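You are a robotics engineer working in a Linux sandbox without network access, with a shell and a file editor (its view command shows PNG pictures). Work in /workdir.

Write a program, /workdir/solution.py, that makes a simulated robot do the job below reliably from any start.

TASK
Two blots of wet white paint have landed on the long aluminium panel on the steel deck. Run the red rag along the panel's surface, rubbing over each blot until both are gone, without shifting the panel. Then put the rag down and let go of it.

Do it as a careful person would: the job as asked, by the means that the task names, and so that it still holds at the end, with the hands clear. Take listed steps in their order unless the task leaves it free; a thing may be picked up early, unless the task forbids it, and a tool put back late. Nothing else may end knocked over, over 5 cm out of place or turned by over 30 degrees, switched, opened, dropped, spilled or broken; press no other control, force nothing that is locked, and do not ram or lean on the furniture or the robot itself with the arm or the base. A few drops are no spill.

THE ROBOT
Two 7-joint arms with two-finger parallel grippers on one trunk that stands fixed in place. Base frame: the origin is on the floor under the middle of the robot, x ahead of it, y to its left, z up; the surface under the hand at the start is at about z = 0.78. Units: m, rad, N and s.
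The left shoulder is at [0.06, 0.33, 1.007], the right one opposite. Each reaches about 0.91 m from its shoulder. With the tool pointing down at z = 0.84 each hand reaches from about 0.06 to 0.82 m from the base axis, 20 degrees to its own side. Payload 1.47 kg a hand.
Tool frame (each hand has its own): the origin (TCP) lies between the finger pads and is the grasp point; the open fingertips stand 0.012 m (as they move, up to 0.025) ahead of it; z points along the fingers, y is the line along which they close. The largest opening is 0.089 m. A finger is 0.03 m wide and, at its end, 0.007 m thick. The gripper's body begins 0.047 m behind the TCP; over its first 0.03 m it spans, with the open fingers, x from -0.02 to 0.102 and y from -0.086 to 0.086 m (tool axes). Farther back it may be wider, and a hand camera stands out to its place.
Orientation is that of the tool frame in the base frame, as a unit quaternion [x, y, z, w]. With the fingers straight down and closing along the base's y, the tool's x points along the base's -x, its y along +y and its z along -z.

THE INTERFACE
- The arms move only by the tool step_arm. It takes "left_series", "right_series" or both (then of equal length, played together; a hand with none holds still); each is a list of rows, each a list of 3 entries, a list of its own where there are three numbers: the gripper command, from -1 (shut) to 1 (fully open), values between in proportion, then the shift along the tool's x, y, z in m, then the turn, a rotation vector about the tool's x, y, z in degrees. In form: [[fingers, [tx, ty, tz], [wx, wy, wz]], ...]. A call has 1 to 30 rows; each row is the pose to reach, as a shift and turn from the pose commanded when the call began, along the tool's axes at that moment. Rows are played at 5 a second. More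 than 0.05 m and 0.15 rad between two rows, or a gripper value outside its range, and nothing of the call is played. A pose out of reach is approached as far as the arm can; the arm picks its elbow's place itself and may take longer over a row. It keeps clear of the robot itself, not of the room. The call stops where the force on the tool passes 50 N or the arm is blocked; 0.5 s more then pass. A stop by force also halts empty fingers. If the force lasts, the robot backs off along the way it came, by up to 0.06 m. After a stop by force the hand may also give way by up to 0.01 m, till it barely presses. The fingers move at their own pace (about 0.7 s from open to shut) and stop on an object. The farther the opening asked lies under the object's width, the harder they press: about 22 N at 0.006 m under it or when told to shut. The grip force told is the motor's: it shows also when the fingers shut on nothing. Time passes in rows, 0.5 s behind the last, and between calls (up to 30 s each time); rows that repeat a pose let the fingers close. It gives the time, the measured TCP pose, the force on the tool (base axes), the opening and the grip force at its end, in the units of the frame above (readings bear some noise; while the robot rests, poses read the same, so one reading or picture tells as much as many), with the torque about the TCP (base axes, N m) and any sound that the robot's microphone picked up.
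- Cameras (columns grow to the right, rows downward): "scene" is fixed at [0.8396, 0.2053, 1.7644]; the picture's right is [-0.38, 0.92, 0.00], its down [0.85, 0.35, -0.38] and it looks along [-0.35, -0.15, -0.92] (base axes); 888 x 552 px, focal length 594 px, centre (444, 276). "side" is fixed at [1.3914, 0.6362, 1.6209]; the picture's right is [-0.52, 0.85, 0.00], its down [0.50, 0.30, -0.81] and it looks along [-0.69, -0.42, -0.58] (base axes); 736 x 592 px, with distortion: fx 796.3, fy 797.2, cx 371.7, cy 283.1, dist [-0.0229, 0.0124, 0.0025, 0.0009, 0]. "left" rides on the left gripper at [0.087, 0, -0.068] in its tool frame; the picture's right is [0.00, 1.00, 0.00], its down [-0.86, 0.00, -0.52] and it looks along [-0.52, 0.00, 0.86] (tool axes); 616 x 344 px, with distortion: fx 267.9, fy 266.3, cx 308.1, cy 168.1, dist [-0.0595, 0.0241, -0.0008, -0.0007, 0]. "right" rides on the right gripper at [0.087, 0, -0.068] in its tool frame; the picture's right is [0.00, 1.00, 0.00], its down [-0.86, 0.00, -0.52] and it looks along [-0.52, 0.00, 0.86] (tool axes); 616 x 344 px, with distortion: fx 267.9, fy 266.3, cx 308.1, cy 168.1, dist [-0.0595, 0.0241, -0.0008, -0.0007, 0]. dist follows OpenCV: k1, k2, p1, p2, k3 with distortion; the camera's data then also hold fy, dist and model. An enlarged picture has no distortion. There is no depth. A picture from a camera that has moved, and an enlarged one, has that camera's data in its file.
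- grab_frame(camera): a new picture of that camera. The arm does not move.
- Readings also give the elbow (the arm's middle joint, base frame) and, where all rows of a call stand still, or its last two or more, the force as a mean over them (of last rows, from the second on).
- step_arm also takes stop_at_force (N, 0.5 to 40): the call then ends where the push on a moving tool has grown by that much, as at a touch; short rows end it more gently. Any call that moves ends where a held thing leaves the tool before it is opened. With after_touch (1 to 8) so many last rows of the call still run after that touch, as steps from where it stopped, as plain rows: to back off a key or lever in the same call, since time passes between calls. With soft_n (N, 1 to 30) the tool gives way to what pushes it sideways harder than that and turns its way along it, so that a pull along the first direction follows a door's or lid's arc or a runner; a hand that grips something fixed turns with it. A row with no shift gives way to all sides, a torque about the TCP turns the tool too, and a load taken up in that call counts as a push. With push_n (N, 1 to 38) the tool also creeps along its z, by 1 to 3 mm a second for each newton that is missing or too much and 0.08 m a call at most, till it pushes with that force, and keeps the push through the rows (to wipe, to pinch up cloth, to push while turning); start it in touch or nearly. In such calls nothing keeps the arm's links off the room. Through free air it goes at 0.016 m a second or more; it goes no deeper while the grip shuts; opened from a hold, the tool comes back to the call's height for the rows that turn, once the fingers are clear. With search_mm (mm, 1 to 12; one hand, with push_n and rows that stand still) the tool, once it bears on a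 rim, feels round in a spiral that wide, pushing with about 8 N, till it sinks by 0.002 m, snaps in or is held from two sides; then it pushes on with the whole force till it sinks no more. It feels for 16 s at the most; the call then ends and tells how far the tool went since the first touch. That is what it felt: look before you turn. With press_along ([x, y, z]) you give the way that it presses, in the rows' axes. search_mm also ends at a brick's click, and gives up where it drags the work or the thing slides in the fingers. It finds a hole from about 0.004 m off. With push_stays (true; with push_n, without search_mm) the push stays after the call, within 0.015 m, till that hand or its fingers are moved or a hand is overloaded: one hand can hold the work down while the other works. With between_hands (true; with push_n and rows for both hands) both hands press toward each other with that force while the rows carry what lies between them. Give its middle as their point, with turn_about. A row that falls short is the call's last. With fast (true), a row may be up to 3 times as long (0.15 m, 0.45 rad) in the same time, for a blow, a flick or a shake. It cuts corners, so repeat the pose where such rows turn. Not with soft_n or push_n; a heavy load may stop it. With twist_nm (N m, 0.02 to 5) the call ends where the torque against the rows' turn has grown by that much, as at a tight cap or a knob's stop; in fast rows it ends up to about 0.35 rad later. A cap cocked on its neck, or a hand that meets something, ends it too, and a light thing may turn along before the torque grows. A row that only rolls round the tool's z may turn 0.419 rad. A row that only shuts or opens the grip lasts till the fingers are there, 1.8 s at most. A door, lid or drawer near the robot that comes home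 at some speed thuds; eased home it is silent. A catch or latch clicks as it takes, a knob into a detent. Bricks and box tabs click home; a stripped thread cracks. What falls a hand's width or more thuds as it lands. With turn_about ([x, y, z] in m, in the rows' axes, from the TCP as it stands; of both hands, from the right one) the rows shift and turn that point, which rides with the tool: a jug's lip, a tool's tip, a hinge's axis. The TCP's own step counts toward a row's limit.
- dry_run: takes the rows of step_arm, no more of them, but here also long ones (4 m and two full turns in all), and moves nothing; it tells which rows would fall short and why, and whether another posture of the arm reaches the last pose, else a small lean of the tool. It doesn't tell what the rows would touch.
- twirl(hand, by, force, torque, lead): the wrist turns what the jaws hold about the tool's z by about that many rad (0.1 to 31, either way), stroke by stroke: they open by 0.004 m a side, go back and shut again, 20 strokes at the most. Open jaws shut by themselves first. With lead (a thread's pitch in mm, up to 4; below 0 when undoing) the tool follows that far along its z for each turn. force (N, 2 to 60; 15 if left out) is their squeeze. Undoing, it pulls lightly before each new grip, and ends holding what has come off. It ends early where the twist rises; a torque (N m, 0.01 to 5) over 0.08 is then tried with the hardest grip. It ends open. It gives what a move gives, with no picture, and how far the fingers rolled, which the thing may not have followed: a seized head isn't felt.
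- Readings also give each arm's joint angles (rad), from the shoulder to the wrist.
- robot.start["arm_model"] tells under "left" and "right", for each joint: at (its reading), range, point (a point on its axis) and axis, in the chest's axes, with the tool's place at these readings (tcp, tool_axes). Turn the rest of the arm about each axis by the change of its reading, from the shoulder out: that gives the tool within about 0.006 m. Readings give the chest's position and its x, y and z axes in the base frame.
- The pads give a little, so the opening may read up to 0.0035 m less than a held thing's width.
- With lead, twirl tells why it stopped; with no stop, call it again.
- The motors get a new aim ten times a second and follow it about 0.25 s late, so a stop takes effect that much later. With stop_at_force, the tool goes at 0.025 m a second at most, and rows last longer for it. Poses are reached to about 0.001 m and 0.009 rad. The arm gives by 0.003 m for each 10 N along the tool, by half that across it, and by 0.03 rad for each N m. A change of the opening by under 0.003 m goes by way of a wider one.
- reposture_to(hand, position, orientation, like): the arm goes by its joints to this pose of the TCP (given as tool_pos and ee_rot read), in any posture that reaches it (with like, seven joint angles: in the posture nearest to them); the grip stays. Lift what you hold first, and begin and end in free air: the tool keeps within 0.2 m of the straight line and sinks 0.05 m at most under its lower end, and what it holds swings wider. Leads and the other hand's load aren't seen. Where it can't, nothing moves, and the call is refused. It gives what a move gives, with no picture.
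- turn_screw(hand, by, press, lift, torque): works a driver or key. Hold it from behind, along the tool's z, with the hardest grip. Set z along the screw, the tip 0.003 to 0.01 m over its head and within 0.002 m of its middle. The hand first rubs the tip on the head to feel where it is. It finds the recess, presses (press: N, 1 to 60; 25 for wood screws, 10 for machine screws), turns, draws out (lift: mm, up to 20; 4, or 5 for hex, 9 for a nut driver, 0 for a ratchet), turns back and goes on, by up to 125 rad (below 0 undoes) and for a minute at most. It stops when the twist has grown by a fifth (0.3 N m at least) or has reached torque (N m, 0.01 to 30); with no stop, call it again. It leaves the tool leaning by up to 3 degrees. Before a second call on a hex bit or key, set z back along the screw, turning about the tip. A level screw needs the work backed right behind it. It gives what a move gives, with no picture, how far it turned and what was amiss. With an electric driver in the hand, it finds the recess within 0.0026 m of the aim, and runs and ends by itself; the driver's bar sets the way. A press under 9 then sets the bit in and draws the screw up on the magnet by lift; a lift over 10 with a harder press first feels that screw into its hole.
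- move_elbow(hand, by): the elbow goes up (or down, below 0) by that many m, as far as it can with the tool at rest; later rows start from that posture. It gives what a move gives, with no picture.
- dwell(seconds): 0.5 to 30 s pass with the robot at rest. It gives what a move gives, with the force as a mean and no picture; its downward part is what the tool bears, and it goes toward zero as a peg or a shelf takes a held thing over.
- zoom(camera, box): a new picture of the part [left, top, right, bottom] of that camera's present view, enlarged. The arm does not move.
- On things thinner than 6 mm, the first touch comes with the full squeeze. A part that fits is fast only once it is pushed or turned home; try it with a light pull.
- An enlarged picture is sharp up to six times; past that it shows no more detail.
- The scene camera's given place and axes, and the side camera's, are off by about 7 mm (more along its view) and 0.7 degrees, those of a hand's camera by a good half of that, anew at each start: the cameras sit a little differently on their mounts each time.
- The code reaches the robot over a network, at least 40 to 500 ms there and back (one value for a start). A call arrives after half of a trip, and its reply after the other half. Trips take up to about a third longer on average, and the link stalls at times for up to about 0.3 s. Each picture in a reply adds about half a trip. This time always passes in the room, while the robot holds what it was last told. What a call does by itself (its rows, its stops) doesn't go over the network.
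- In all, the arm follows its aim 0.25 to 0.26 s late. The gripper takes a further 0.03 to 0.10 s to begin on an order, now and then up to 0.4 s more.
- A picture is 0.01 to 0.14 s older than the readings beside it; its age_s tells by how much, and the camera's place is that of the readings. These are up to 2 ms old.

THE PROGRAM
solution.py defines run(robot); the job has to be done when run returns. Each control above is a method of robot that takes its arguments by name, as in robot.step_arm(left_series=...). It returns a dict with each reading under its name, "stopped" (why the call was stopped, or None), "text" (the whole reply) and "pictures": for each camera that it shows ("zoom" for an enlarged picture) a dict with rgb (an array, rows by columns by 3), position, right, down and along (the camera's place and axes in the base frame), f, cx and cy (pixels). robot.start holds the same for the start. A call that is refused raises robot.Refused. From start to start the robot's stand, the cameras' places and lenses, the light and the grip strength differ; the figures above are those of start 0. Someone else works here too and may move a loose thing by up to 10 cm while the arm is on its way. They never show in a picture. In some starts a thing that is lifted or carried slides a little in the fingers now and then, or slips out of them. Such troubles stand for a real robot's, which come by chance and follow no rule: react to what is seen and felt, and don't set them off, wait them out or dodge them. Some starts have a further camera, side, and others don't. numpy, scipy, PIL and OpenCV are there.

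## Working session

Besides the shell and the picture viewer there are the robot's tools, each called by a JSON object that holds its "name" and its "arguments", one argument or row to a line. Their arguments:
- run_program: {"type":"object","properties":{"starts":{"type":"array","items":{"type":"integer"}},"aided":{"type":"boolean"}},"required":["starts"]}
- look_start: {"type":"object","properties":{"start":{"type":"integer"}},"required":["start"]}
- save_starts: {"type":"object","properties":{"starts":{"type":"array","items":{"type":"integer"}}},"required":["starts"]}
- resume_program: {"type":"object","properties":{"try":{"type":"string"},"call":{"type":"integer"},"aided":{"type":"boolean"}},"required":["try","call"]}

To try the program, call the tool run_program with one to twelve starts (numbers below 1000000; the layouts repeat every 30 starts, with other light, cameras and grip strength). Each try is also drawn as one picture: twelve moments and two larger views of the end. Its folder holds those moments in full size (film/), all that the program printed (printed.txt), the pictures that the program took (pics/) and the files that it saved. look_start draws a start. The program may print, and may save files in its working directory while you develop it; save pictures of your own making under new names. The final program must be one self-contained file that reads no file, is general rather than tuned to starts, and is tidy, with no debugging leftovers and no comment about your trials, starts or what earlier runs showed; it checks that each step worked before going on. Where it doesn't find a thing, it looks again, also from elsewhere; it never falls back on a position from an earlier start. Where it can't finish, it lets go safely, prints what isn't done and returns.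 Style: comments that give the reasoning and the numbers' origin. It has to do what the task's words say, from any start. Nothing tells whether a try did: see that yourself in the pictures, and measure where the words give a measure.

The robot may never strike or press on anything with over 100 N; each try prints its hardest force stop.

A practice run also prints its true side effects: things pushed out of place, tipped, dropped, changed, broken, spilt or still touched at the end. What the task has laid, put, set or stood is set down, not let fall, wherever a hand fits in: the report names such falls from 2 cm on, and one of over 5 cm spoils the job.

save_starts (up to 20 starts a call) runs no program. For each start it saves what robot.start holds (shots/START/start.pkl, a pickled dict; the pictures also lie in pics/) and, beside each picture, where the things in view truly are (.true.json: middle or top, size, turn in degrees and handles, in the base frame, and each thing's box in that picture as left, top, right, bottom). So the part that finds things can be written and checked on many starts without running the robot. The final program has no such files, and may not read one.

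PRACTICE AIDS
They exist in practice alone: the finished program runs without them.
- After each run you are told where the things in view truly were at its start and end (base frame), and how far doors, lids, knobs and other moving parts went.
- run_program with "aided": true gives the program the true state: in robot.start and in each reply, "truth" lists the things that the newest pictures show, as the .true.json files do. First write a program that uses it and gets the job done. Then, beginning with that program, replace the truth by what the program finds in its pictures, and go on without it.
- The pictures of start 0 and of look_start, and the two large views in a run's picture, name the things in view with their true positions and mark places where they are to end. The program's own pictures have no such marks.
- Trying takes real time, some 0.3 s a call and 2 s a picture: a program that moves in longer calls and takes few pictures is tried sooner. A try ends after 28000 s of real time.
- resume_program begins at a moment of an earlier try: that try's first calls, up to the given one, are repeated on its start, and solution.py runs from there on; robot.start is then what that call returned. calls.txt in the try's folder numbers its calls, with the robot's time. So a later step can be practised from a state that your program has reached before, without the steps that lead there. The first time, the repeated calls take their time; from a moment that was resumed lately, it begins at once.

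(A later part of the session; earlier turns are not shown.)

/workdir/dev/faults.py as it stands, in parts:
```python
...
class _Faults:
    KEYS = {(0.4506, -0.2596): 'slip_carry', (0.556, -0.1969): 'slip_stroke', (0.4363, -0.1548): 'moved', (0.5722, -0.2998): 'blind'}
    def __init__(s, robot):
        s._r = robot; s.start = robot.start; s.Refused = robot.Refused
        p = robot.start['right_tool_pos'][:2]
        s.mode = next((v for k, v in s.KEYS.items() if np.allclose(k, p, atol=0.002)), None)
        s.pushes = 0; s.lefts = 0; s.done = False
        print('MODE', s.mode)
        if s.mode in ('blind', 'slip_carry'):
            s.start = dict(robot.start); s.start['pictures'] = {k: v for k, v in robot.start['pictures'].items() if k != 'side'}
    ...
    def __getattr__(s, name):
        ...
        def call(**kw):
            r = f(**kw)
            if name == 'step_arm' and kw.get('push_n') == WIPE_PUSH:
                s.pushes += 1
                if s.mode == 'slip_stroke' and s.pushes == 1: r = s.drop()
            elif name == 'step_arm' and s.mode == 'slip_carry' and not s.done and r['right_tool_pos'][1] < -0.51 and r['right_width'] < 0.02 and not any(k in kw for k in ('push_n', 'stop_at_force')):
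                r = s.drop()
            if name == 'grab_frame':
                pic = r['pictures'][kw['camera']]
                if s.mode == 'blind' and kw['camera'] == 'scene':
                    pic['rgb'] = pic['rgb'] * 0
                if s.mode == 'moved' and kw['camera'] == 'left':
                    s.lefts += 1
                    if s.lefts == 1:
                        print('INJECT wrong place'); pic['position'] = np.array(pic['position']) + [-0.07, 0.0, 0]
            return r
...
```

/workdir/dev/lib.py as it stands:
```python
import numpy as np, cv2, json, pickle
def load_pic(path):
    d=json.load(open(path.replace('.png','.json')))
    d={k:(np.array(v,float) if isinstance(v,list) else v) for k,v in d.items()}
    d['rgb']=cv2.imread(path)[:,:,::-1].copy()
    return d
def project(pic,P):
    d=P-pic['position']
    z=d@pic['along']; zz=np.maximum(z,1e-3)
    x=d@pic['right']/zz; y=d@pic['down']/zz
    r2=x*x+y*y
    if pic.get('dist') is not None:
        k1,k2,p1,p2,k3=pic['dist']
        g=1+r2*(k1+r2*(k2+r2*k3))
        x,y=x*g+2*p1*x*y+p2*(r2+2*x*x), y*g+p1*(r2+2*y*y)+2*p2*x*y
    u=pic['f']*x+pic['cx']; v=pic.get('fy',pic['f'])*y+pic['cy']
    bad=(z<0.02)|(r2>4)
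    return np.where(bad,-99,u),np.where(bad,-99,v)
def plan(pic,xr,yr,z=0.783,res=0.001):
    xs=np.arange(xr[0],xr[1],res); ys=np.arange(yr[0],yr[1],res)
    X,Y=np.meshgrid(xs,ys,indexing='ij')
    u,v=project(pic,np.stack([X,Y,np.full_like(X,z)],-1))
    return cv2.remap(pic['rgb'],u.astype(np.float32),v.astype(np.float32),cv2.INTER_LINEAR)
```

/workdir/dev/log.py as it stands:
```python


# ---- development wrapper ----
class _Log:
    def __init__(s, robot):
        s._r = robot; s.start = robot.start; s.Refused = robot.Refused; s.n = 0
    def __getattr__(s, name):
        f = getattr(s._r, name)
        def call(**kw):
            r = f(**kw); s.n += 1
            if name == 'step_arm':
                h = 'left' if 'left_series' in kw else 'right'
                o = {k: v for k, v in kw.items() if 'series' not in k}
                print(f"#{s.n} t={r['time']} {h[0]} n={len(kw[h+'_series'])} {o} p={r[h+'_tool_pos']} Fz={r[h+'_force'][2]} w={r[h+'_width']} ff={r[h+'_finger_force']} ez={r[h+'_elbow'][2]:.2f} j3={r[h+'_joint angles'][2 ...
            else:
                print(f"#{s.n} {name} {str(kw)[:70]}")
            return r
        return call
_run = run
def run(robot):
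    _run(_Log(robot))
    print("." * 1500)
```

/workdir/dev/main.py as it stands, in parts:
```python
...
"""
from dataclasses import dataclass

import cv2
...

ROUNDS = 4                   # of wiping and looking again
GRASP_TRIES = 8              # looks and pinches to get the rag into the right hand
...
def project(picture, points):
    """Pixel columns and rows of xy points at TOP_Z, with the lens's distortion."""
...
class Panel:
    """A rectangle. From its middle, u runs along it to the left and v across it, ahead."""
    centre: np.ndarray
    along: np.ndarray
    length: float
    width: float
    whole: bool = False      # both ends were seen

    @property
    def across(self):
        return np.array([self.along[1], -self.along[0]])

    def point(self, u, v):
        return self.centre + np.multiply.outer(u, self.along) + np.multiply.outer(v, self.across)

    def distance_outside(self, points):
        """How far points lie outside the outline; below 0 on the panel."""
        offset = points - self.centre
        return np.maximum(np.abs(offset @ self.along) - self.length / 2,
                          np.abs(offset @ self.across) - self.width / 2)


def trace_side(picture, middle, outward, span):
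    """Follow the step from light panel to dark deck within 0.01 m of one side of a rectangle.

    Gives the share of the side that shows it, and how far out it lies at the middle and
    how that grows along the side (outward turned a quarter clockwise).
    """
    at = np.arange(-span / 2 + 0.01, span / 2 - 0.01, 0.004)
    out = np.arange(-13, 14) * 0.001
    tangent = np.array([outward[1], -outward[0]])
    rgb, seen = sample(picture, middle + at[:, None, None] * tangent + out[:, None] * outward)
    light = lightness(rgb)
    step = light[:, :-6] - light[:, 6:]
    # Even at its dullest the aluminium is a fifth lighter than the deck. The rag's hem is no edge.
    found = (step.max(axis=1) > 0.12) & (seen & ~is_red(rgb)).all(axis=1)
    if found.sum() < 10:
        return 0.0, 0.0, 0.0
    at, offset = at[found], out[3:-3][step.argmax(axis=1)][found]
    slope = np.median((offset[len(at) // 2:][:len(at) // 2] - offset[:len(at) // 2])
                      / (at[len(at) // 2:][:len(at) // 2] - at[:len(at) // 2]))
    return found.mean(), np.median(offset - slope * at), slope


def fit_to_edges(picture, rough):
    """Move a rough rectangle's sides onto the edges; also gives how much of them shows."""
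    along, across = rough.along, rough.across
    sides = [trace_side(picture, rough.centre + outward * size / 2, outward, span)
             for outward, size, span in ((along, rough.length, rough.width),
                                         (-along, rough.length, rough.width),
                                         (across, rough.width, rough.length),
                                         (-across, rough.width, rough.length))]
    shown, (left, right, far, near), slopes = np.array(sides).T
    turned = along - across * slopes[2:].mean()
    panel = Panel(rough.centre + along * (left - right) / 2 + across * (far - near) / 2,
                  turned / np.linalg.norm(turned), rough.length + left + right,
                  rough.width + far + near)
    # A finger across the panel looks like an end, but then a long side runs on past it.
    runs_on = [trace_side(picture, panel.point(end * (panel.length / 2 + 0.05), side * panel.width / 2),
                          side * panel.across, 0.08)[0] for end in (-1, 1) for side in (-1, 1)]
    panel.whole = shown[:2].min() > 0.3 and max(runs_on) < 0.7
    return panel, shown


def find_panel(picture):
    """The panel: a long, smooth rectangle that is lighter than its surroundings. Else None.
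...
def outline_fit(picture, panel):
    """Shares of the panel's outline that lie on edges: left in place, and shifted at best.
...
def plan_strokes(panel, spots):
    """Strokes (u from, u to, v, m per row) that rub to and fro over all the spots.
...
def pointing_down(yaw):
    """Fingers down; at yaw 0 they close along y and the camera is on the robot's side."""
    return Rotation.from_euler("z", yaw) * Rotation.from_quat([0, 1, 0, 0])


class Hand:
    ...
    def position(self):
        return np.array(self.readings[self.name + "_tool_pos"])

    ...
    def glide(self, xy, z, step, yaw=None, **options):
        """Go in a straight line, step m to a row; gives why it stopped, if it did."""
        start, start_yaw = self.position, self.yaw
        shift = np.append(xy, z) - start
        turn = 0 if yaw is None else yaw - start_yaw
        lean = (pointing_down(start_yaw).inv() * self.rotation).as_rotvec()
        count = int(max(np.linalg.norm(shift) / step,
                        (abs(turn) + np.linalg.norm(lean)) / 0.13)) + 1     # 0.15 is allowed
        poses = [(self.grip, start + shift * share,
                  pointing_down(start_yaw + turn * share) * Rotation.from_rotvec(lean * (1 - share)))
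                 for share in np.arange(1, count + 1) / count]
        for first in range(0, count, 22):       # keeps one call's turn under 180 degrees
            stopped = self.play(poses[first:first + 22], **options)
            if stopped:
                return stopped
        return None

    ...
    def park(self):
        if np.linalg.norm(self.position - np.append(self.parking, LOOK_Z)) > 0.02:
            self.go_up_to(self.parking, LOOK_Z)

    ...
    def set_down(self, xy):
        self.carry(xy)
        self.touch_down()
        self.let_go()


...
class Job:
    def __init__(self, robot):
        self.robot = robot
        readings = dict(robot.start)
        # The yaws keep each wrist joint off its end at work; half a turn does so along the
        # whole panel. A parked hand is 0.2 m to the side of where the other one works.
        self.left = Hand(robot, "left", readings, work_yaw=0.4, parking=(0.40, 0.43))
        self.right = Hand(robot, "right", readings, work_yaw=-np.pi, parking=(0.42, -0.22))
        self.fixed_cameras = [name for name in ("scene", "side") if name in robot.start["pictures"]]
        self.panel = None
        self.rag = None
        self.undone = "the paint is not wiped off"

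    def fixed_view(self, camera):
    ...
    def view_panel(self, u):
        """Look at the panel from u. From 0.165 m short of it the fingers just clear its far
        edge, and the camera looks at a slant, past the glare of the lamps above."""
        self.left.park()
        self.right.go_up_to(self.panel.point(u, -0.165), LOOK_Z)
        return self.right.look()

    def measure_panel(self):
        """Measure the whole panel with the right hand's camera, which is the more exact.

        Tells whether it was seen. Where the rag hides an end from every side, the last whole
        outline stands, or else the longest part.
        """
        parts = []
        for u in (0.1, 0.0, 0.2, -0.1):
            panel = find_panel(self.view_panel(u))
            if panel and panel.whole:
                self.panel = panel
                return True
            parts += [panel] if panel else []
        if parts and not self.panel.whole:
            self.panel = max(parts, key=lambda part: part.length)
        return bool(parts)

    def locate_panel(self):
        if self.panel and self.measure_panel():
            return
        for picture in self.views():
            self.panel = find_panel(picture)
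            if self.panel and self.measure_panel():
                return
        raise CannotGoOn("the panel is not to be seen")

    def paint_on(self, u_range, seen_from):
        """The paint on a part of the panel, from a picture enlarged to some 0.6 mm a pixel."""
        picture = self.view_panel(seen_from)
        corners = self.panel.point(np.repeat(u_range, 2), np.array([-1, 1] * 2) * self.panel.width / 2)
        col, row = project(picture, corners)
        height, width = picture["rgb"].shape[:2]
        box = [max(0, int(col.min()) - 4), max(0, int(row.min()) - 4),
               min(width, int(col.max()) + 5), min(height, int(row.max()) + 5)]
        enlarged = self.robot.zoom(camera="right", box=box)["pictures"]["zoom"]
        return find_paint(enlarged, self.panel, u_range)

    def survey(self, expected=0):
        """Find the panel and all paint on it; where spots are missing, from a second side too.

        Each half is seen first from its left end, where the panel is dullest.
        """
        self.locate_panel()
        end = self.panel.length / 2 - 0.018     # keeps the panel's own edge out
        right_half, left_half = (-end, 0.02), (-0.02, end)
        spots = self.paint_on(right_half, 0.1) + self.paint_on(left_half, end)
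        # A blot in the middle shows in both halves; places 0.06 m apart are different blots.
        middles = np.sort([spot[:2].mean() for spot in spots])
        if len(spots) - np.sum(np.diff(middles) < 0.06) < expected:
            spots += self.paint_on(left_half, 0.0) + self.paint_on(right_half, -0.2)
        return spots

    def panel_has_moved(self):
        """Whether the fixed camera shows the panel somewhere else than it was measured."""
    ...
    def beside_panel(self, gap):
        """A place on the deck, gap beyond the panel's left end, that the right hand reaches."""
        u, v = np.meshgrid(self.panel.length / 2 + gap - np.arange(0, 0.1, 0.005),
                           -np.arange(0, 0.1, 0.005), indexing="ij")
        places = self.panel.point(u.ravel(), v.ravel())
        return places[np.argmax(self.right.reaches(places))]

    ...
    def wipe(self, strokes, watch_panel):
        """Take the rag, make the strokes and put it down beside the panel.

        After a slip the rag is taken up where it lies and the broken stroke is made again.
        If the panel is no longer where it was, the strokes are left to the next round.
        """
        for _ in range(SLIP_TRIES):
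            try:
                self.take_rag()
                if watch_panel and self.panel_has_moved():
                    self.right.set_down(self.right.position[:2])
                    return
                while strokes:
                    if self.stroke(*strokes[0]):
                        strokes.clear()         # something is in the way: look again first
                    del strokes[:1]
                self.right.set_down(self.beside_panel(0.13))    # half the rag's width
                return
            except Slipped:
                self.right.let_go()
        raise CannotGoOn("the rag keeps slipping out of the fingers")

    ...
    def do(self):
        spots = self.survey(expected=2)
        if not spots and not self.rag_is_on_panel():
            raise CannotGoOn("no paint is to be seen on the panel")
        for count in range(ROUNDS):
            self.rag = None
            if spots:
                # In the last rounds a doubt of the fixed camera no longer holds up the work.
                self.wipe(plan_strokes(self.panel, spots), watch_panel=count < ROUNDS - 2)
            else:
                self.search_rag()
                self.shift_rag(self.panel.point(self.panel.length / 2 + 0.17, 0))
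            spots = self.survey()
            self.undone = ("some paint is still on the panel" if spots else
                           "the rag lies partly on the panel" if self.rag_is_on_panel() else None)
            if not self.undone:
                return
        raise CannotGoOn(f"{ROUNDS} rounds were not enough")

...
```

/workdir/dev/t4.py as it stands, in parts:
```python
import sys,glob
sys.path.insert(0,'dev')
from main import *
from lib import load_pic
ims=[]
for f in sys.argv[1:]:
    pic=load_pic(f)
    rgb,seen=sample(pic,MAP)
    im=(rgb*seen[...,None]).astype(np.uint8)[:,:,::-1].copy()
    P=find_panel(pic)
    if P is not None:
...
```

View /workdir/v.png

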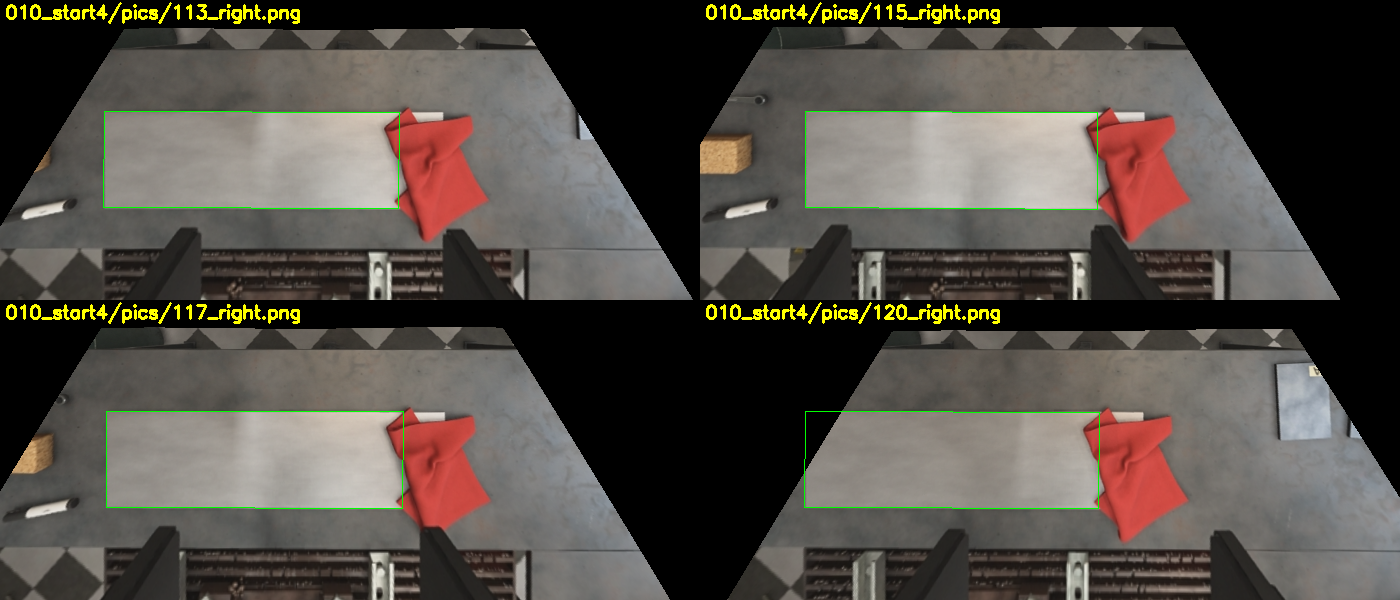

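View /workdir/v2.png

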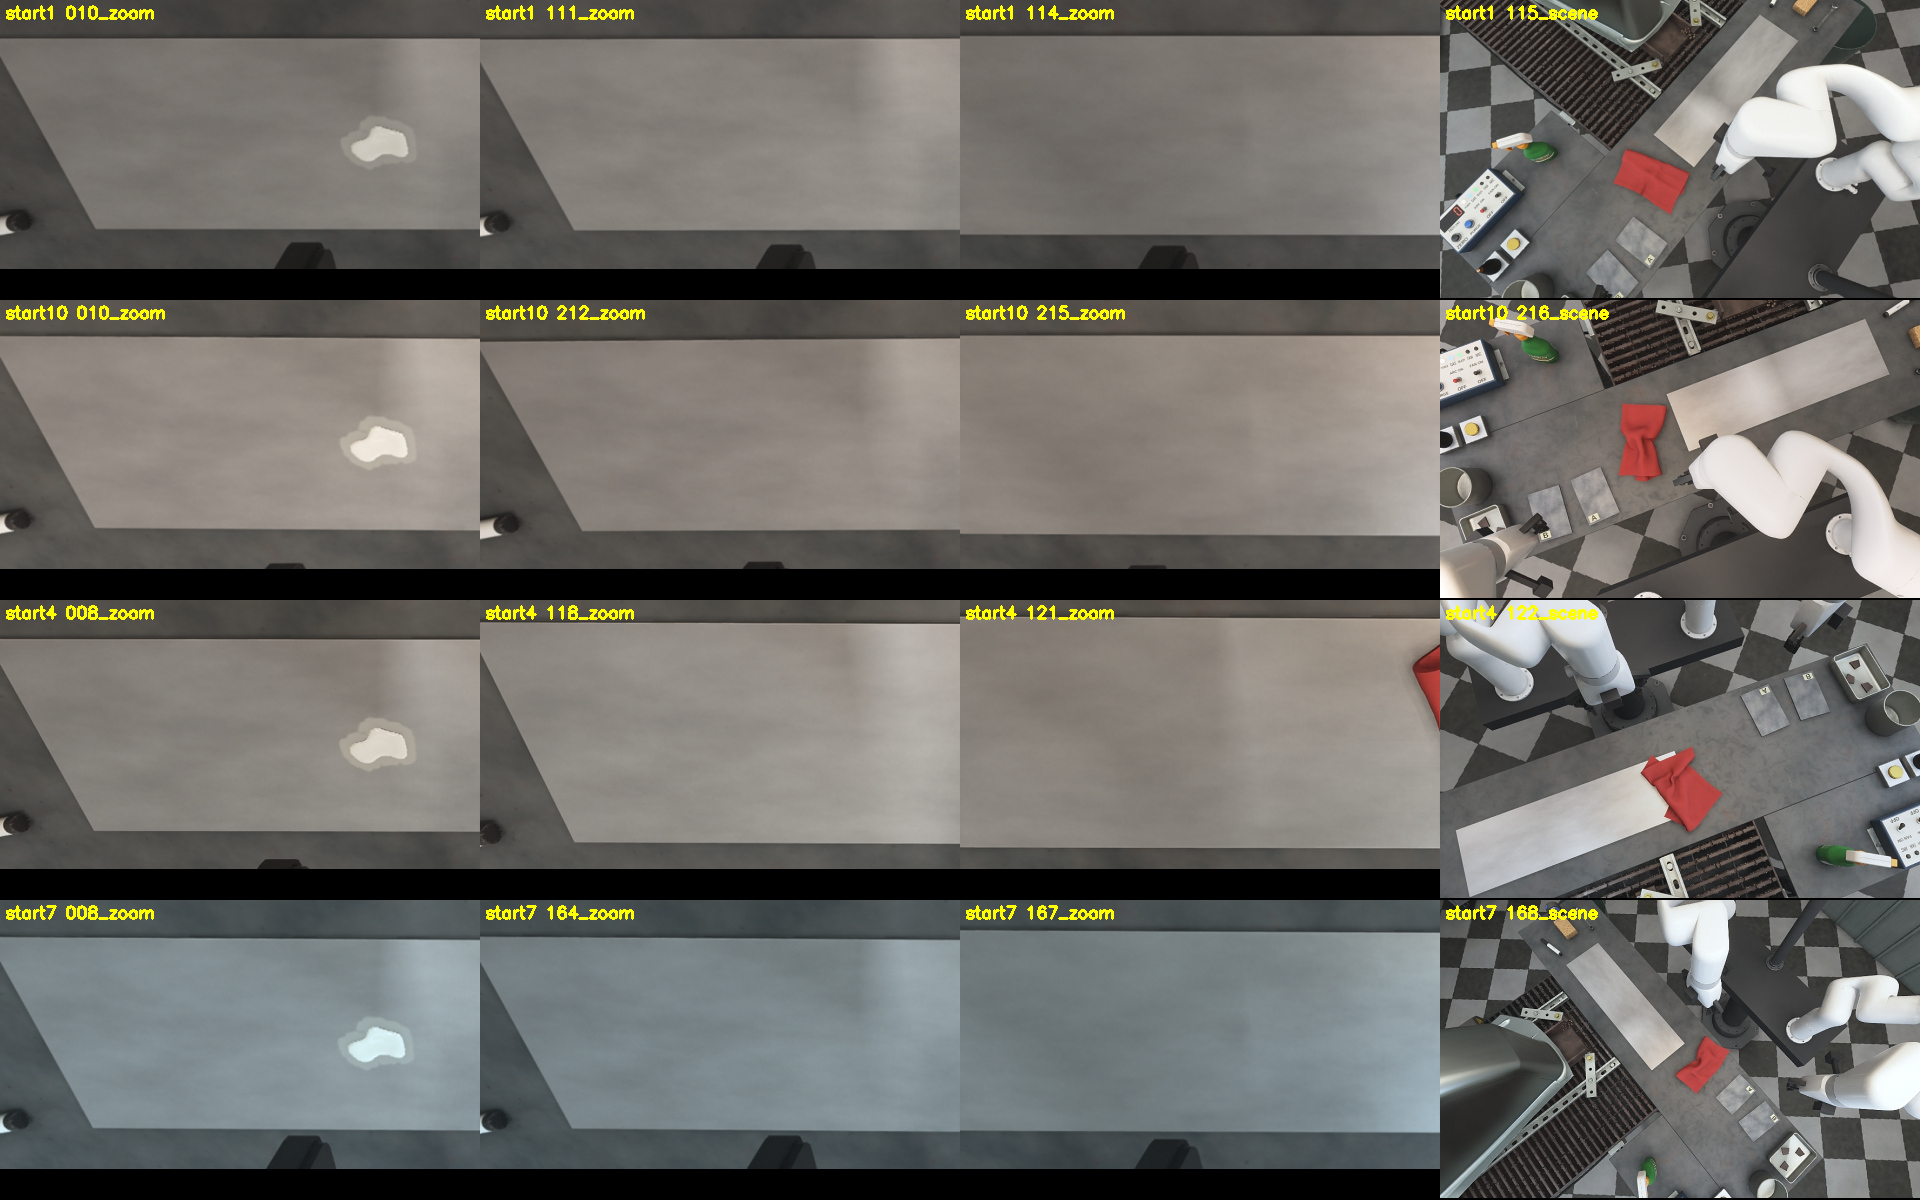

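```bash
cd /workdir && cat > dev/t5.py <<'E'
import sys,glob
sys.path.insert(0,'dev')
from main import *
from lib import load_pic
for d in sys.argv[1:]:
    rs=sorted(glob.glob(d+'/pics/*_right.png'))
    P=None
    for f in rs[1:4]:
        Q=find_panel(load_pic(f))
        if P is None and Q is not None and Q.whole: P=Q
    print(d,round(P.length,3),[ '%s %.2f/%.2f'%(f[-13:-10],*outline_fit(load_pic(f),P)) for f in sorted(glob.glob(d+'/pics/*_scene.png'))])
E
python3 dev/t5.py runs/009* runs/010*; grep -n "grab_frame {'camera': 'scene'" -B1 runs/010_start10/printed.txt | cut -c1-100 | head -60
```

```text
runs/009_start20 0.665 ['000 0.76/0.76', '001 0.76/0.76', '013 0.76/0.76', '033 0.73/0.73', '046 0.76/0.76', '096 0.76/0.76', '108 0.76/0.76', '150 0.76/0.76']
runs/009_start21 0.68 ['000 1.00/1.00', '001 1.00/1.00', '012 1.00/1.00', '032 0.97/0.97', '045 0.93/0.93', '097 1.00/1.00']
runs/009_start22 0.66 ['000 0.83/0.83', '001 0.83/0.83', '013 0.90/0.90', '032 0.84/0.84', '045 0.93/0.93', '095 0.91/0.91', '112 0.84/0.84', '123 0.90/0.90', '161 0.92/0.92']
runs/009_start23 0.684 ['000 0.69/0.69', '001 0.69/0.69', '012 0.77/0.77', '031 0.76/0.76', '043 0.72/0.72', '094 0.77/0.77', '106 0.77/0.77', '184 0.77/0.77']
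runs/010_start1 0.661 ['000 0.78/0.78', '001 0.78/0.78', '015 0.87/0.87', '035 0.79/0.79', '048 0.86/0.86', '065 0.80/0.80', '076 0.74/0.74', '115 0.87/0.87']
runs/010_start10 0.677 ['000 0.79/0.79', '001 0.79/0.79', '014 0.94/0.94', '036 0.81/0.81', '053 0.92/0.92', '077 0.95/0.95', '091 0.92/0.92', '108 0.95/0.95', '168 0.93/0.93', '216 0.94/0.94']
runs/010_start4 0.675 ['000 1.00/1.00', '001 1.00/1.00', '012 1.00/1.00', '020 1.00/1.00', '038 0.94/0.94', '059 0.93/0.93', '072 1.00/1.00', '122 0.87/0.87']
runs/010_start7 0.661 ['000 0.88/0.88', '001 0.88/0.88', '012 1.00/1.00', '032 0.96/0.96', '045 0.86/0.86', '055 0.69/0.69', '069 0.79/0.79', '118 1.00/1.00', '129 0.95/0.95', '168 1.00/1.00']
1-MODE blind
2:#1 grab_frame {'camera': 'scene'}
--
13-#12 zoom {'camera': 'right', 'box': [97, 115, 314, 217]}
14:#13 grab_frame {'camera': 'scene'}
--
30-#29 t=44.6 l n=11 {} p=[0.3997, 0.4298, 1.1213] Fz=-0.4 w=0.0888 ff=0.1 ez=1.26 j3=-0.8 j7=-2.4  
31:#30 grab_frame {'camera': 'scene'}
--
43-#42 t=71.3 r n=4 {} p=[0.5693, 0.1142, 0.8487] Fz=-0.4 w=0.0071 ff=14.2 ez=1.14 j3=-0.7 j7=0.5  
44:#43 grab_frame {'camera': 'scene'}
--
64-#63 zoom {'camera': 'right', 'box': [96, 117, 313, 218]}
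65:#64 grab_frame {'camera': 'scene'}
--
76-#75 t=119.5 r n=4 {} p=[0.5693, 0.1188, 0.8507] Fz=-0.2 w=0.0078 ff=10.8 ez=1.10 j3=-1.1 j7=0.3  
77:#76 grab_frame {'camera': 'scene'}
--
91-#90 zoom {'camera': 'right', 'box': [97, 116, 313, 217]}
92:#91 grab_frame {'camera': 'scene'}
--
142-#141 zoom {'camera': 'right', 'box': [96, 116, 313, 218]}
143:#142 grab_frame {'camera': 'scene'}
--
186-#185 zoom {'camera': 'right', 'box': [97, 117, 314, 219]}
187:#186 grab_frame {'camera': 'scene'}
```

```bash
cd /workdir && cp dev/main.py dev/main_v1.py && python3 - <<'E'
s=open('dev/main.py').read()
def rep(a,b):
    global s
    assert s.count(a)==1,(s.count(a),a)
    s=s.replace(a,b)
rep('''    whole: bool = False      # both ends were seen

''','''    ends: tuple = (0, 0)     # the shares of its left and right end that were seen

    @property
    def whole(self):
        return min(self.ends) > 0.5

''')
rep('''    def distance_outside(self, points):''','''    def made_up_to(self, length):
        """The same rectangle with a known length, added at the end that was less well seen."""
        toward = 1 if self.ends[0] < self.ends[1] else -1
        return replace(self, centre=self.point(toward * (length - self.length) / 2, 0),
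                       length=length)

    def distance_outside(self, points):''')
rep("from dataclasses import dataclass\n","from dataclasses import dataclass, replace\n")
rep('''    # A finger across the panel looks like an end, but then a long side runs on past it.
    runs_on = [trace_side(picture, panel.point(end * (panel.length / 2 + 0.05), side * panel.width / 2),
                          side * panel.across, 0.08)[0] for end in (-1, 1) for side in (-1, 1)]
    panel.whole = shown[:2].min() > 0.3 and max(runs_on) < 0.7
    return panel, shown
''','''    # A finger across the panel looks like an end, but then a long side runs on past it.
    for index, end in enumerate((1, -1)):
        for side in (1, -1):
            beyond = panel.point(end * (panel.length / 2 + 0.05), side * panel.width / 2)
            if trace_side(picture, beyond, side * panel.across, 0.08)[0] > 0.7:
                shown[index] = 0
    return replace(panel, ends=tuple(shown[:2])), shown
''')
rep('''    # Even at its dullest the aluminium is a fifth lighter than the deck. The rag's hem is no edge.
''','''    # Even at its dullest the aluminium is a fifth lighter than the deck. A hem is no edge.
''')
i=s.index("    def measure_panel(self):"); j=s.index("    def locate_panel(self):")
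s=s[:i]+'''    def measure_panel(self):
        """Measure the panel with the right hand's camera, which is the more exact.

        Looks from further places until both ends show. Tells whether it was seen at all.
        """
        finds = []
        for u in (0.1, 0.0, 0.2, -0.1):
            panel = find_panel(self.view_panel(u))
            if panel:
                finds.append(panel)
                if panel.whole:
                    break
        if not finds:
            return False
        self.panel = max(finds, key=lambda find: find.length)
        # Measures differ by 0.02 m at most. If more is missing, the rag hides an end.
        self.full_length = max(self.full_length, self.panel.length)
        if self.panel.length < self.full_length - 0.02:
            self.panel = self.panel.made_up_to(self.full_length)
        return True

'''+s[j:]
rep('''        self.panel = None
        self.rag = None
''','''        self.panel = None
        self.full_length = 0
        self.rag = None
''')
rep('''        If the panel is no longer where it was, the strokes are left to the next round.
        """''','''        Tells whether it wiped: not if the panel is no longer where the strokes were planned.
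        """''')
rep('''                    self.right.set_down(self.right.position[:2])
                    return
''','''                    self.right.set_down(self.right.position[:2])
                    return False
''')
rep('''                self.right.set_down(self.beside_panel(0.13))    # half the rag's width
                return
''','''                self.right.set_down(self.beside_panel(0.13))    # half the rag's width
                return True
''')
rep('''        for count in range(ROUNDS):
            self.rag = None
            if spots:
                # In the last rounds a doubt of the fixed camera no longer holds up the work.
                self.wipe(plan_strokes(self.panel, spots), watch_panel=count < ROUNDS - 2)
''','''        wiped = True
        for _ in range(ROUNDS):
            self.rag = None
            if spots:
                # The fixed camera's doubt costs a new survey, but not twice in a row.
                wiped = self.wipe(plan_strokes(self.panel, spots), watch_panel=wiped)
''')
rep("ROUNDS = 4 ","ROUNDS = 6 ")
rep('''            spots += self.paint_on(left_half, 0.0) + self.paint_on(right_half, -0.2)
        return spots
''','''            spots += self.paint_on(left_half, 0.0) + self.paint_on(right_half, -0.2)
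        self.right.park()                       # clears the fixed cameras' view of the rag
        return spots
''')
open('dev/main.py','w').write(s)
E
awk 'length>100{print FILENAME":"FNR": "length}' dev/main.py; python3 dev/t4.py $(ls runs/010_start4/pics/*right.png | tail -4); python3 dev/t2.py | head -20 | cut -c1-110; python3 - <<'E'
import sys,glob
sys.path.insert(0,'/workdir/dev')
from main import *
from lib import load_pic
for d in sorted(glob.glob('/workdir/runs/009*')+glob.glob('/workdir/runs/010*')):
    out=[]
    for f in sorted(glob.glob(d+'/pics/*_right.png'))[1:]:
        p=load_pic(f)
        if p['position'][2]>1.17:
            P=find_panel(p)
            out.append('none' if P is None else '%.0f%s'%(P.length*1000,'W' if P.whole else '-'))
    print(d[-11:],out)
E
```

```text
dev/main.py:348: 101
dev/main.py:496: 103
runs/010_start4/pics/113_right.png [ 0.57  -0.297] 0.59 0.192 False [0. 1. 1. 1.]
runs/010_start4/pics/115_right.png [ 0.57  -0.297] 0.584 0.193 False [0.36 1.   1.   1.  ]
runs/010_start4/pics/117_right.png [ 0.57  -0.292] 0.592 0.193 False [0.   1.   0.99 0.99]
runs/010_start4/pics/120_right.png [ 0.569 -0.296] 0.588 0.192 False [0.   0.25 1.   0.87]
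 0 | scene [5 2] 673x191 0.5 W | right [0 0] 674x194 0.1 - | side [-4  5] 674x191 0.5 W | 1.00/1.00 0.76/1.00 
 1 | scene none                         | right [-3  1] 655x186 0.1 - | side [-1  9] 649x193 -0.3 - | 0.81/0.8
 2 | scene [-15 -16] 674x192 -0.6 W | right [ 2 12] 669x192 -0.3 W | side [ 0 -5] 671x191 -0.1 W | 1.00/1.00 0
 3 | scene [  8 -11] 674x192 -0.4 - | right [1 0] 673x192 -0.2 - | side [ 0 39] 593x189 -0.4 - | 0.88/0.88 0.7
 4 | scene [-7 -4] 669x189 0.3 W | right [ 0 -1] 678x193 0.1 W | side [ -6 -22] 686x195 -0.1 W | 1.00/1.00 0.7
 5 | scene none                         | right [0 5] 666x190 -0.2 - | side [-5 16] 655x191 -0.3 - | 0.80/0.80
 6 | scene [-14 -10] 679x193 -0.9 W | right [0 2] 672x191 -0.2 - | side [-14  -6] 676x193 0.0 - | 0.90/0.90 0.
 7 | scene [ -6 -11] 673x191 0.1 W | right [-3 19] 625x186 0.5 - | side [  1 105] 482x190 -0.1 - | 0.89/0.89 0
 8 | scene [ 2 -6] 678x193 -0.2 W | right [-6  2] 660x186 0.3 W | side [-3 75] 513x190 -0.1 - | 1.00/1.00 0.74
 9 | scene [7 4] 665x190 0.4 W | right [ 7 -2] 680x196 0.5 W | side none                         | 1.00/1.00 0
10 | scene [15 70] 521x190 0.3 - | right none                         | side [3 0] 668x190 0.2 - | 0.78/0.78 0
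11 | scene [ 1 -4] 671x190 0.2 W | right [ 0 -2] 661x188 0.0 W | side [ 6 13] 664x189 -0.3 W | 1.00/1.00 0.75/
12 | scene [  2 -10] 675x192 0.4 W | right [-2 -2] 684x193 0.2 - | side [-4 -5] 675x192 0.2 - | 0.86/0.86 0.60
13 | scene [-5 10] 667x188 0.5 - | right [0 1] 669x191 -0.2 W | side [  4 -18] 687x192 0.4 W | 0.99/0.99 0.84/
14 | scene [0 2] 657x192 -0.4 - | right [ 2 23] 619x189 -0.3 - | side [20 14] 662x189 -0.6 W | 0.87/0.87 0.74/
15 | scene [-5 10] 661x189 0.8 W | right [1 4] 677x194 0.1 W | side [ 1 27] 602x191 0.0 - | 1.00/1.00 0.79/1.0
16 | scene [7 5] 671x192 -0.2 - | right [0 4] 676x192 -0.1 - | side [-2 78] 507x192 0.1 - | 0.75/0.75 0.64/0.7
17 | scene none                         | right [ 5 -8] 674x191 -0.2 - | side [ 1 19] 649x192 0.2 - | 0.84/0.8
18 | scene [ 14 -14] 679x192 -0.7 W | right [ 2 -4] 676x192 -0.5 W | side [-6 19] 607x194 0.7 - | 1.00/1.00 0.
19 | scene none                         | right [ 2 -1] 689x195 -0.1 - | side [ 4 -4] 676x190 0.1 W | 0.71/0.7
009_start20 ['665W', '666W', '638-', '666W', '665W', '634-', '667W', '665W', '636-']
009_start21 ['680W', '680W', '640-', '680W', '680W', '636-']
009_start22 ['660W', '662W', '634-', '662W', '662W', '642-', '662W', '662W', '633-']
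009_start23 ['684W', '684W', '636-', '683W', '683W', '637-', '683W', '683W', '636-']
/010_start1 ['661W', '661W', '661W', '646-', '660W', '661W', '644-']
010_start10 ['677W', '677W', '677W', '643-', '678W', '676-', '677-', '677-', '673-', '679-', '675-', '640-', '675-', '678-', '678-', '641-', '678W', '677W', '677W', '637-', '678W', '679W', '677W', '647-', '678W']
/010_start4 ['675W', '677W', '632-', '590-', '584-', '592-', '588-']
/010_start7 ['661W', '661W', '636-', '660W', '661W', '634-', '661W', '661W', '629-']
```

```bash
cd /workdir && python3 - <<'E'
s=open('dev/main.py').read()
def rep(a,b):
    global s
    assert s.count(a)==1,(s.count(a),a)
    s=s.replace(a,b)
rep('''        poses = [(self.grip, start + shift * share,
                  pointing_down(start_yaw + turn * share) * Rotation.from_rotvec(lean * (1 - share)))
                 for share in np.arange(1, count + 1) / count]
''','''        poses = [(self.grip, start + shift * part,
                  pointing_down(start_yaw + turn * part) * Rotation.from_rotvec(lean * (1 - part)))
                 for part in np.arange(1, count + 1) / count]
''')
rep('''        corners = self.panel.point(np.repeat(u_range, 2), np.array([-1, 1] * 2) * self.panel.width / 2)
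        col, row = project(picture, corners)
''','''        sides = np.array([-1, 1, -1, 1]) * self.panel.width / 2
        col, row = project(picture, self.panel.point(np.repeat(u_range, 2), sides))
''')
open('dev/main.py','w').write(s)
f=open('dev/faults.py').read()
f=f.replace("(0.5722, -0.2998): 'blind'}","(0.5722, -0.2998): 'blind', (0.4226, -0.1884): 'panel'}")
f=f.replace('''            if name == 'grab_frame':
''','''            if s.mode == 'panel' and name in ('grab_frame', 'zoom') and kw['camera'] == 'right' and s.lefts == 0:
                for pic in r['pictures'].values():
                    pic['position'] = np.array(pic['position']) + [-0.05, -0.03, 0]
            if s.mode == 'panel' and name == 'grab_frame' and kw['camera'] == 'left':
                s.lefts += 1
            if name == 'grab_frame':
''')
f=f.replace('''    print("." * 1500)\n''','')
open('dev/faults.py','w').write(f)
g=open('dev/log.py').read().replace('''    print("." * 1500)\n''','')
open('dev/log.py','w').write(g)
E
awk 'length>100{print FILENAME":"FNR": "length}' dev/main.py; cat dev/main.py dev/log.py dev/faults.py > solution.py; python3 -m pyflakes dev/main.py 2>&1 | head; sed -n '425,680p' dev/main.py
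```

```text
python3.13: No module named pyflakes
class Job:
    def __init__(self, robot):
        self.robot = robot
        readings = dict(robot.start)
        # The yaws keep each wrist joint off its end at work; half a turn does so along the
        # whole panel. A parked hand is 0.2 m to the side of where the other one works.
        self.left = Hand(robot, "left", readings, work_yaw=0.4, parking=(0.40, 0.43))
        self.right = Hand(robot, "right", readings, work_yaw=-np.pi, parking=(0.42, -0.22))
        self.fixed_cameras = [name for name in ("scene", "side") if name in robot.start["pictures"]]
        self.panel = None
        self.full_length = 0
        self.rag = None
        self.undone = "the paint is not wiped off"

    def fixed_view(self, camera):
        return self.robot.grab_frame(camera=camera)["pictures"][camera]

    def views(self):
        """Pictures of the deck for a search: fixed cameras first, then hands sent to look."""
        for camera in self.fixed_cameras:
            yield self.fixed_view(camera)
        for hand, other in ((self.right, self.left), (self.left, self.right)):
            other.park()
            for xy in ((0.42, 0.25), (0.42, 0.0), (0.55, 0.1), (0.42, 0.5)):
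                hand.go_up_to(np.array(xy) * [1, hand.side], LOOK_Z)
                yield hand.look()
        self.left.park()

    # ---- the panel and the paint

    def view_panel(self, u):
        """Look at the panel from u. From 0.165 m short of it the fingers just clear its far
        edge, and the camera looks at a slant, past the glare of the lamps above."""
        self.left.park()
        self.right.go_up_to(self.panel.point(u, -0.165), LOOK_Z)
        return self.right.look()

    def measure_panel(self):
        """Measure the panel with the right hand's camera, which is the more exact.

        Looks from further places until both ends show. Tells whether it was seen at all.
        """
        finds = []
        for u in (0.1, 0.0, 0.2, -0.1):
            panel = find_panel(self.view_panel(u))
            if panel:
                finds.append(panel)
                if panel.whole:
                    break
        if not finds:
            return False
        self.panel = max(finds, key=lambda find: find.length)
        # Measures differ by 0.02 m at most. If more is missing, the rag hides an end.
        self.full_length = max(self.full_length, self.panel.length)
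        if self.panel.length < self.full_length - 0.02:
            self.panel = self.panel.made_up_to(self.full_length)
        return True

    def locate_panel(self):
        if self.panel and self.measure_panel():
            return
        for picture in self.views():
            self.panel = find_panel(picture)
            if self.panel and self.measure_panel():
                return
        raise CannotGoOn("the panel is not to be seen")

    def paint_on(self, u_range, seen_from):
        """The paint on a part of the panel, from a picture enlarged to some 0.6 mm a pixel."""
        picture = self.view_panel(seen_from)
        sides = np.array([-1, 1, -1, 1]) * self.panel.width / 2
        col, row = project(picture, self.panel.point(np.repeat(u_range, 2), sides))
        height, width = picture["rgb"].shape[:2]
        box = [max(0, int(col.min()) - 4), max(0, int(row.min()) - 4),
               min(width, int(col.max()) + 5), min(height, int(row.max()) + 5)]
        enlarged = self.robot.zoom(camera="right", box=box)["pictures"]["zoom"]
        return find_paint(enlarged, self.panel, u_range)

    def survey(self, expected=0):
        """Find the panel and all paint on it; where spots are missing, from a second side too.

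        Each half is seen first from its left end, where the panel is dullest.
        """
        self.locate_panel()
        end = self.panel.length / 2 - 0.018     # keeps the panel's own edge out
        right_half, left_half = (-end, 0.02), (-0.02, end)
        spots = self.paint_on(right_half, 0.1) + self.paint_on(left_half, end)
        # A blot in the middle shows in both halves; places 0.06 m apart are different blots.
        middles = np.sort([spot[:2].mean() for spot in spots])
        if len(spots) - np.sum(np.diff(middles) < 0.06) < expected:
            spots += self.paint_on(left_half, 0.0) + self.paint_on(right_half, -0.2)
        self.right.park()                       # clears the fixed cameras' view of the rag
        return spots

    def panel_has_moved(self):
        """Whether the fixed camera shows the panel somewhere else than it was measured."""
        in_place, at_best = outline_fit(self.fixed_view("scene"), self.panel)
        # A shift along the panel loses its ends, a good tenth of the outline each; a turn
        # loses nearly all of it at any shift.
        return in_place < 0.88 * at_best or in_place < 0.5

    def beside_panel(self, gap):
        """A place on the deck, gap beyond the panel's left end, that the right hand reaches."""
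        u, v = np.meshgrid(self.panel.length / 2 + gap - np.arange(0, 0.1, 0.005),
                           -np.arange(0, 0.1, 0.005), indexing="ij")
        places = self.panel.point(u.ravel(), v.ravel())
        return places[np.argmax(self.right.reaches(places))]

    # ---- the rag

    def search_rag(self):
        for picture in self.views():
            self.rag = find_rag(picture)
            if self.rag is not None:
                return
        raise CannotGoOn("the rag is not to be seen")

    def pinch_place(self, hand):
        """Where this hand should pinch, and how much cloth lies round there. Else None.

        The place is at least 0.8 times as far from the hem as the best one for either hand.
        It keeps 0.045 m from the panel's edge, where a closing finger would shove the panel.
        """
        depth = ndimage.distance_transform_edt(self.rag) * MAP_STEP
        depth *= self.left.reaches(MAP) | self.right.reaches(MAP)
        depth *= np.abs(self.panel.distance_outside(MAP)) > 0.045
        good = hand.reaches(MAP) & (depth >= max(0.8 * depth.max(), 0.01))
        if not good.any():
            return None
        best = np.argmin(np.linalg.norm(MAP[good] - self.beside_panel(0.07), axis=1))
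        return MAP[good][best], depth[good][best]

    def pick_up(self, hand):
        """One try at the rag with this hand. Tells whether it now holds it."""
        (self.right if hand is self.left else self.left).park()
        hand.go_up_to(MAP[self.rag].mean(axis=0) - [0.12, 0], RAG_LOOK_Z)
        self.rag = find_rag(hand.look())
        place = None if self.rag is None else self.pinch_place(hand)
        if place is None:
            return False
        xy, depth = place
        self.rag = None                         # from here on it has to be looked for anew
        hand.grip = BITE
        hand.move(xy, HOVER_Z, yaw=hand.work_yaw)
        # Someone may have moved it meanwhile. The fingers hide what is over 0.06 m away.
        return rag_lies_at(hand.look(), xy, min(0.06, 0.6 * depth)) and hand.pinch()

    def shift_rag(self, xy):
        """One try at bringing the rag to xy with the left hand."""
        try:
            if self.pick_up(self.left):
                self.left.set_down(xy)
        except Slipped:
            self.left.let_go()
        self.left.park()

    def take_rag(self):
        """Get the rag into the right hand."""
        for _ in range(GRASP_TRIES):
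            if self.rag is None:
                self.search_rag()
            if self.pinch_place(self.right) is None:
                self.shift_rag(self.beside_panel(0.07))
            elif self.pick_up(self.right):
                return
        raise CannotGoOn("the rag could not be picked up")

    # ---- wiping

    def stroke(self, u_from, u_to, v, step):
        hand = self.right
        hand.carry(self.panel.point(u_from, v))
        hand.touch_down()
        stopped = hand.glide(self.panel.point(u_to, v), hand.position[2], step, push_n=WIPE_PUSH)
        hand.rise(0.03)
        return stopped

    def wipe(self, strokes, watch_panel):
        """Take the rag, make the strokes and put it down beside the panel.

        After a slip the rag is taken up where it lies and the broken stroke is made again.
        Tells whether it wiped: not if the panel is no longer where the strokes were planned.
        """
        for _ in range(SLIP_TRIES):
            try:
                self.take_rag()
                if watch_panel and self.panel_has_moved():
                    self.right.set_down(self.right.position[:2])
                    return False
                while strokes:
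                    if self.stroke(*strokes[0]):
                        strokes.clear()         # something is in the way: look again first
                    del strokes[:1]
                self.right.set_down(self.beside_panel(0.13))    # half the rag's width
                return True
            except Slipped:
                self.right.let_go()
        raise CannotGoOn("the rag keeps slipping out of the fingers")

    def rag_is_on_panel(self):
        """Whether more than a corner (10 cm2) of the rag lies on the panel."""
        self.search_rag()
        covered = self.rag & (self.panel.distance_outside(MAP) < -0.01)
        return covered.sum() * MAP_STEP ** 2 > 0.001

    def do(self):
        spots = self.survey(expected=2)
        if not spots and not self.rag_is_on_panel():
            raise CannotGoOn("no paint is to be seen on the panel")
        wiped = True
        for _ in range(ROUNDS):
            self.rag = None
            if spots:
                # The fixed camera's doubt costs a new survey, but not twice in a row.
                wiped = self.wipe(plan_strokes(self.panel, spots), watch_panel=wiped)
            else:
                self.search_rag()
                self.shift_rag(self.panel.point(self.panel.length / 2 + 0.17, 0))
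            spots = self.survey()
            self.undone = ("some paint is still on the panel" if spots else
                           "the rag lies partly on the panel" if self.rag_is_on_panel() else None)
            if not self.undone:
                return
        raise CannotGoOn(f"{ROUNDS} rounds were not enough")

    def leave_safely(self):
        """Lower what a hand still holds till it rests, open, and lift both hands clear."""
        for hand in (self.left, self.right):
            holding, hand.holding = hand.holding, False
            try:
                if holding:
                    hand.glide(hand.position[:2], DECK_Z, 0.005, stop_at_force=TOUCH)
                if holding or hand.position[2] < HOVER_Z - 0.01:
                    hand.let_go()
            except (CannotGoOn, self.robot.Refused) as error:
                print(f"The {hand.name} hand may not be clear: {error}")


def run(robot):
    job = Job(robot)
    try:
        job.do()
        print("Done: no paint is left to be seen, and the rag lies beside the panel.")
    except (CannotGoOn, robot.Refused) as error:
        job.leave_safely()
        print(f"Not done: {job.undone}, because {error}.")
```

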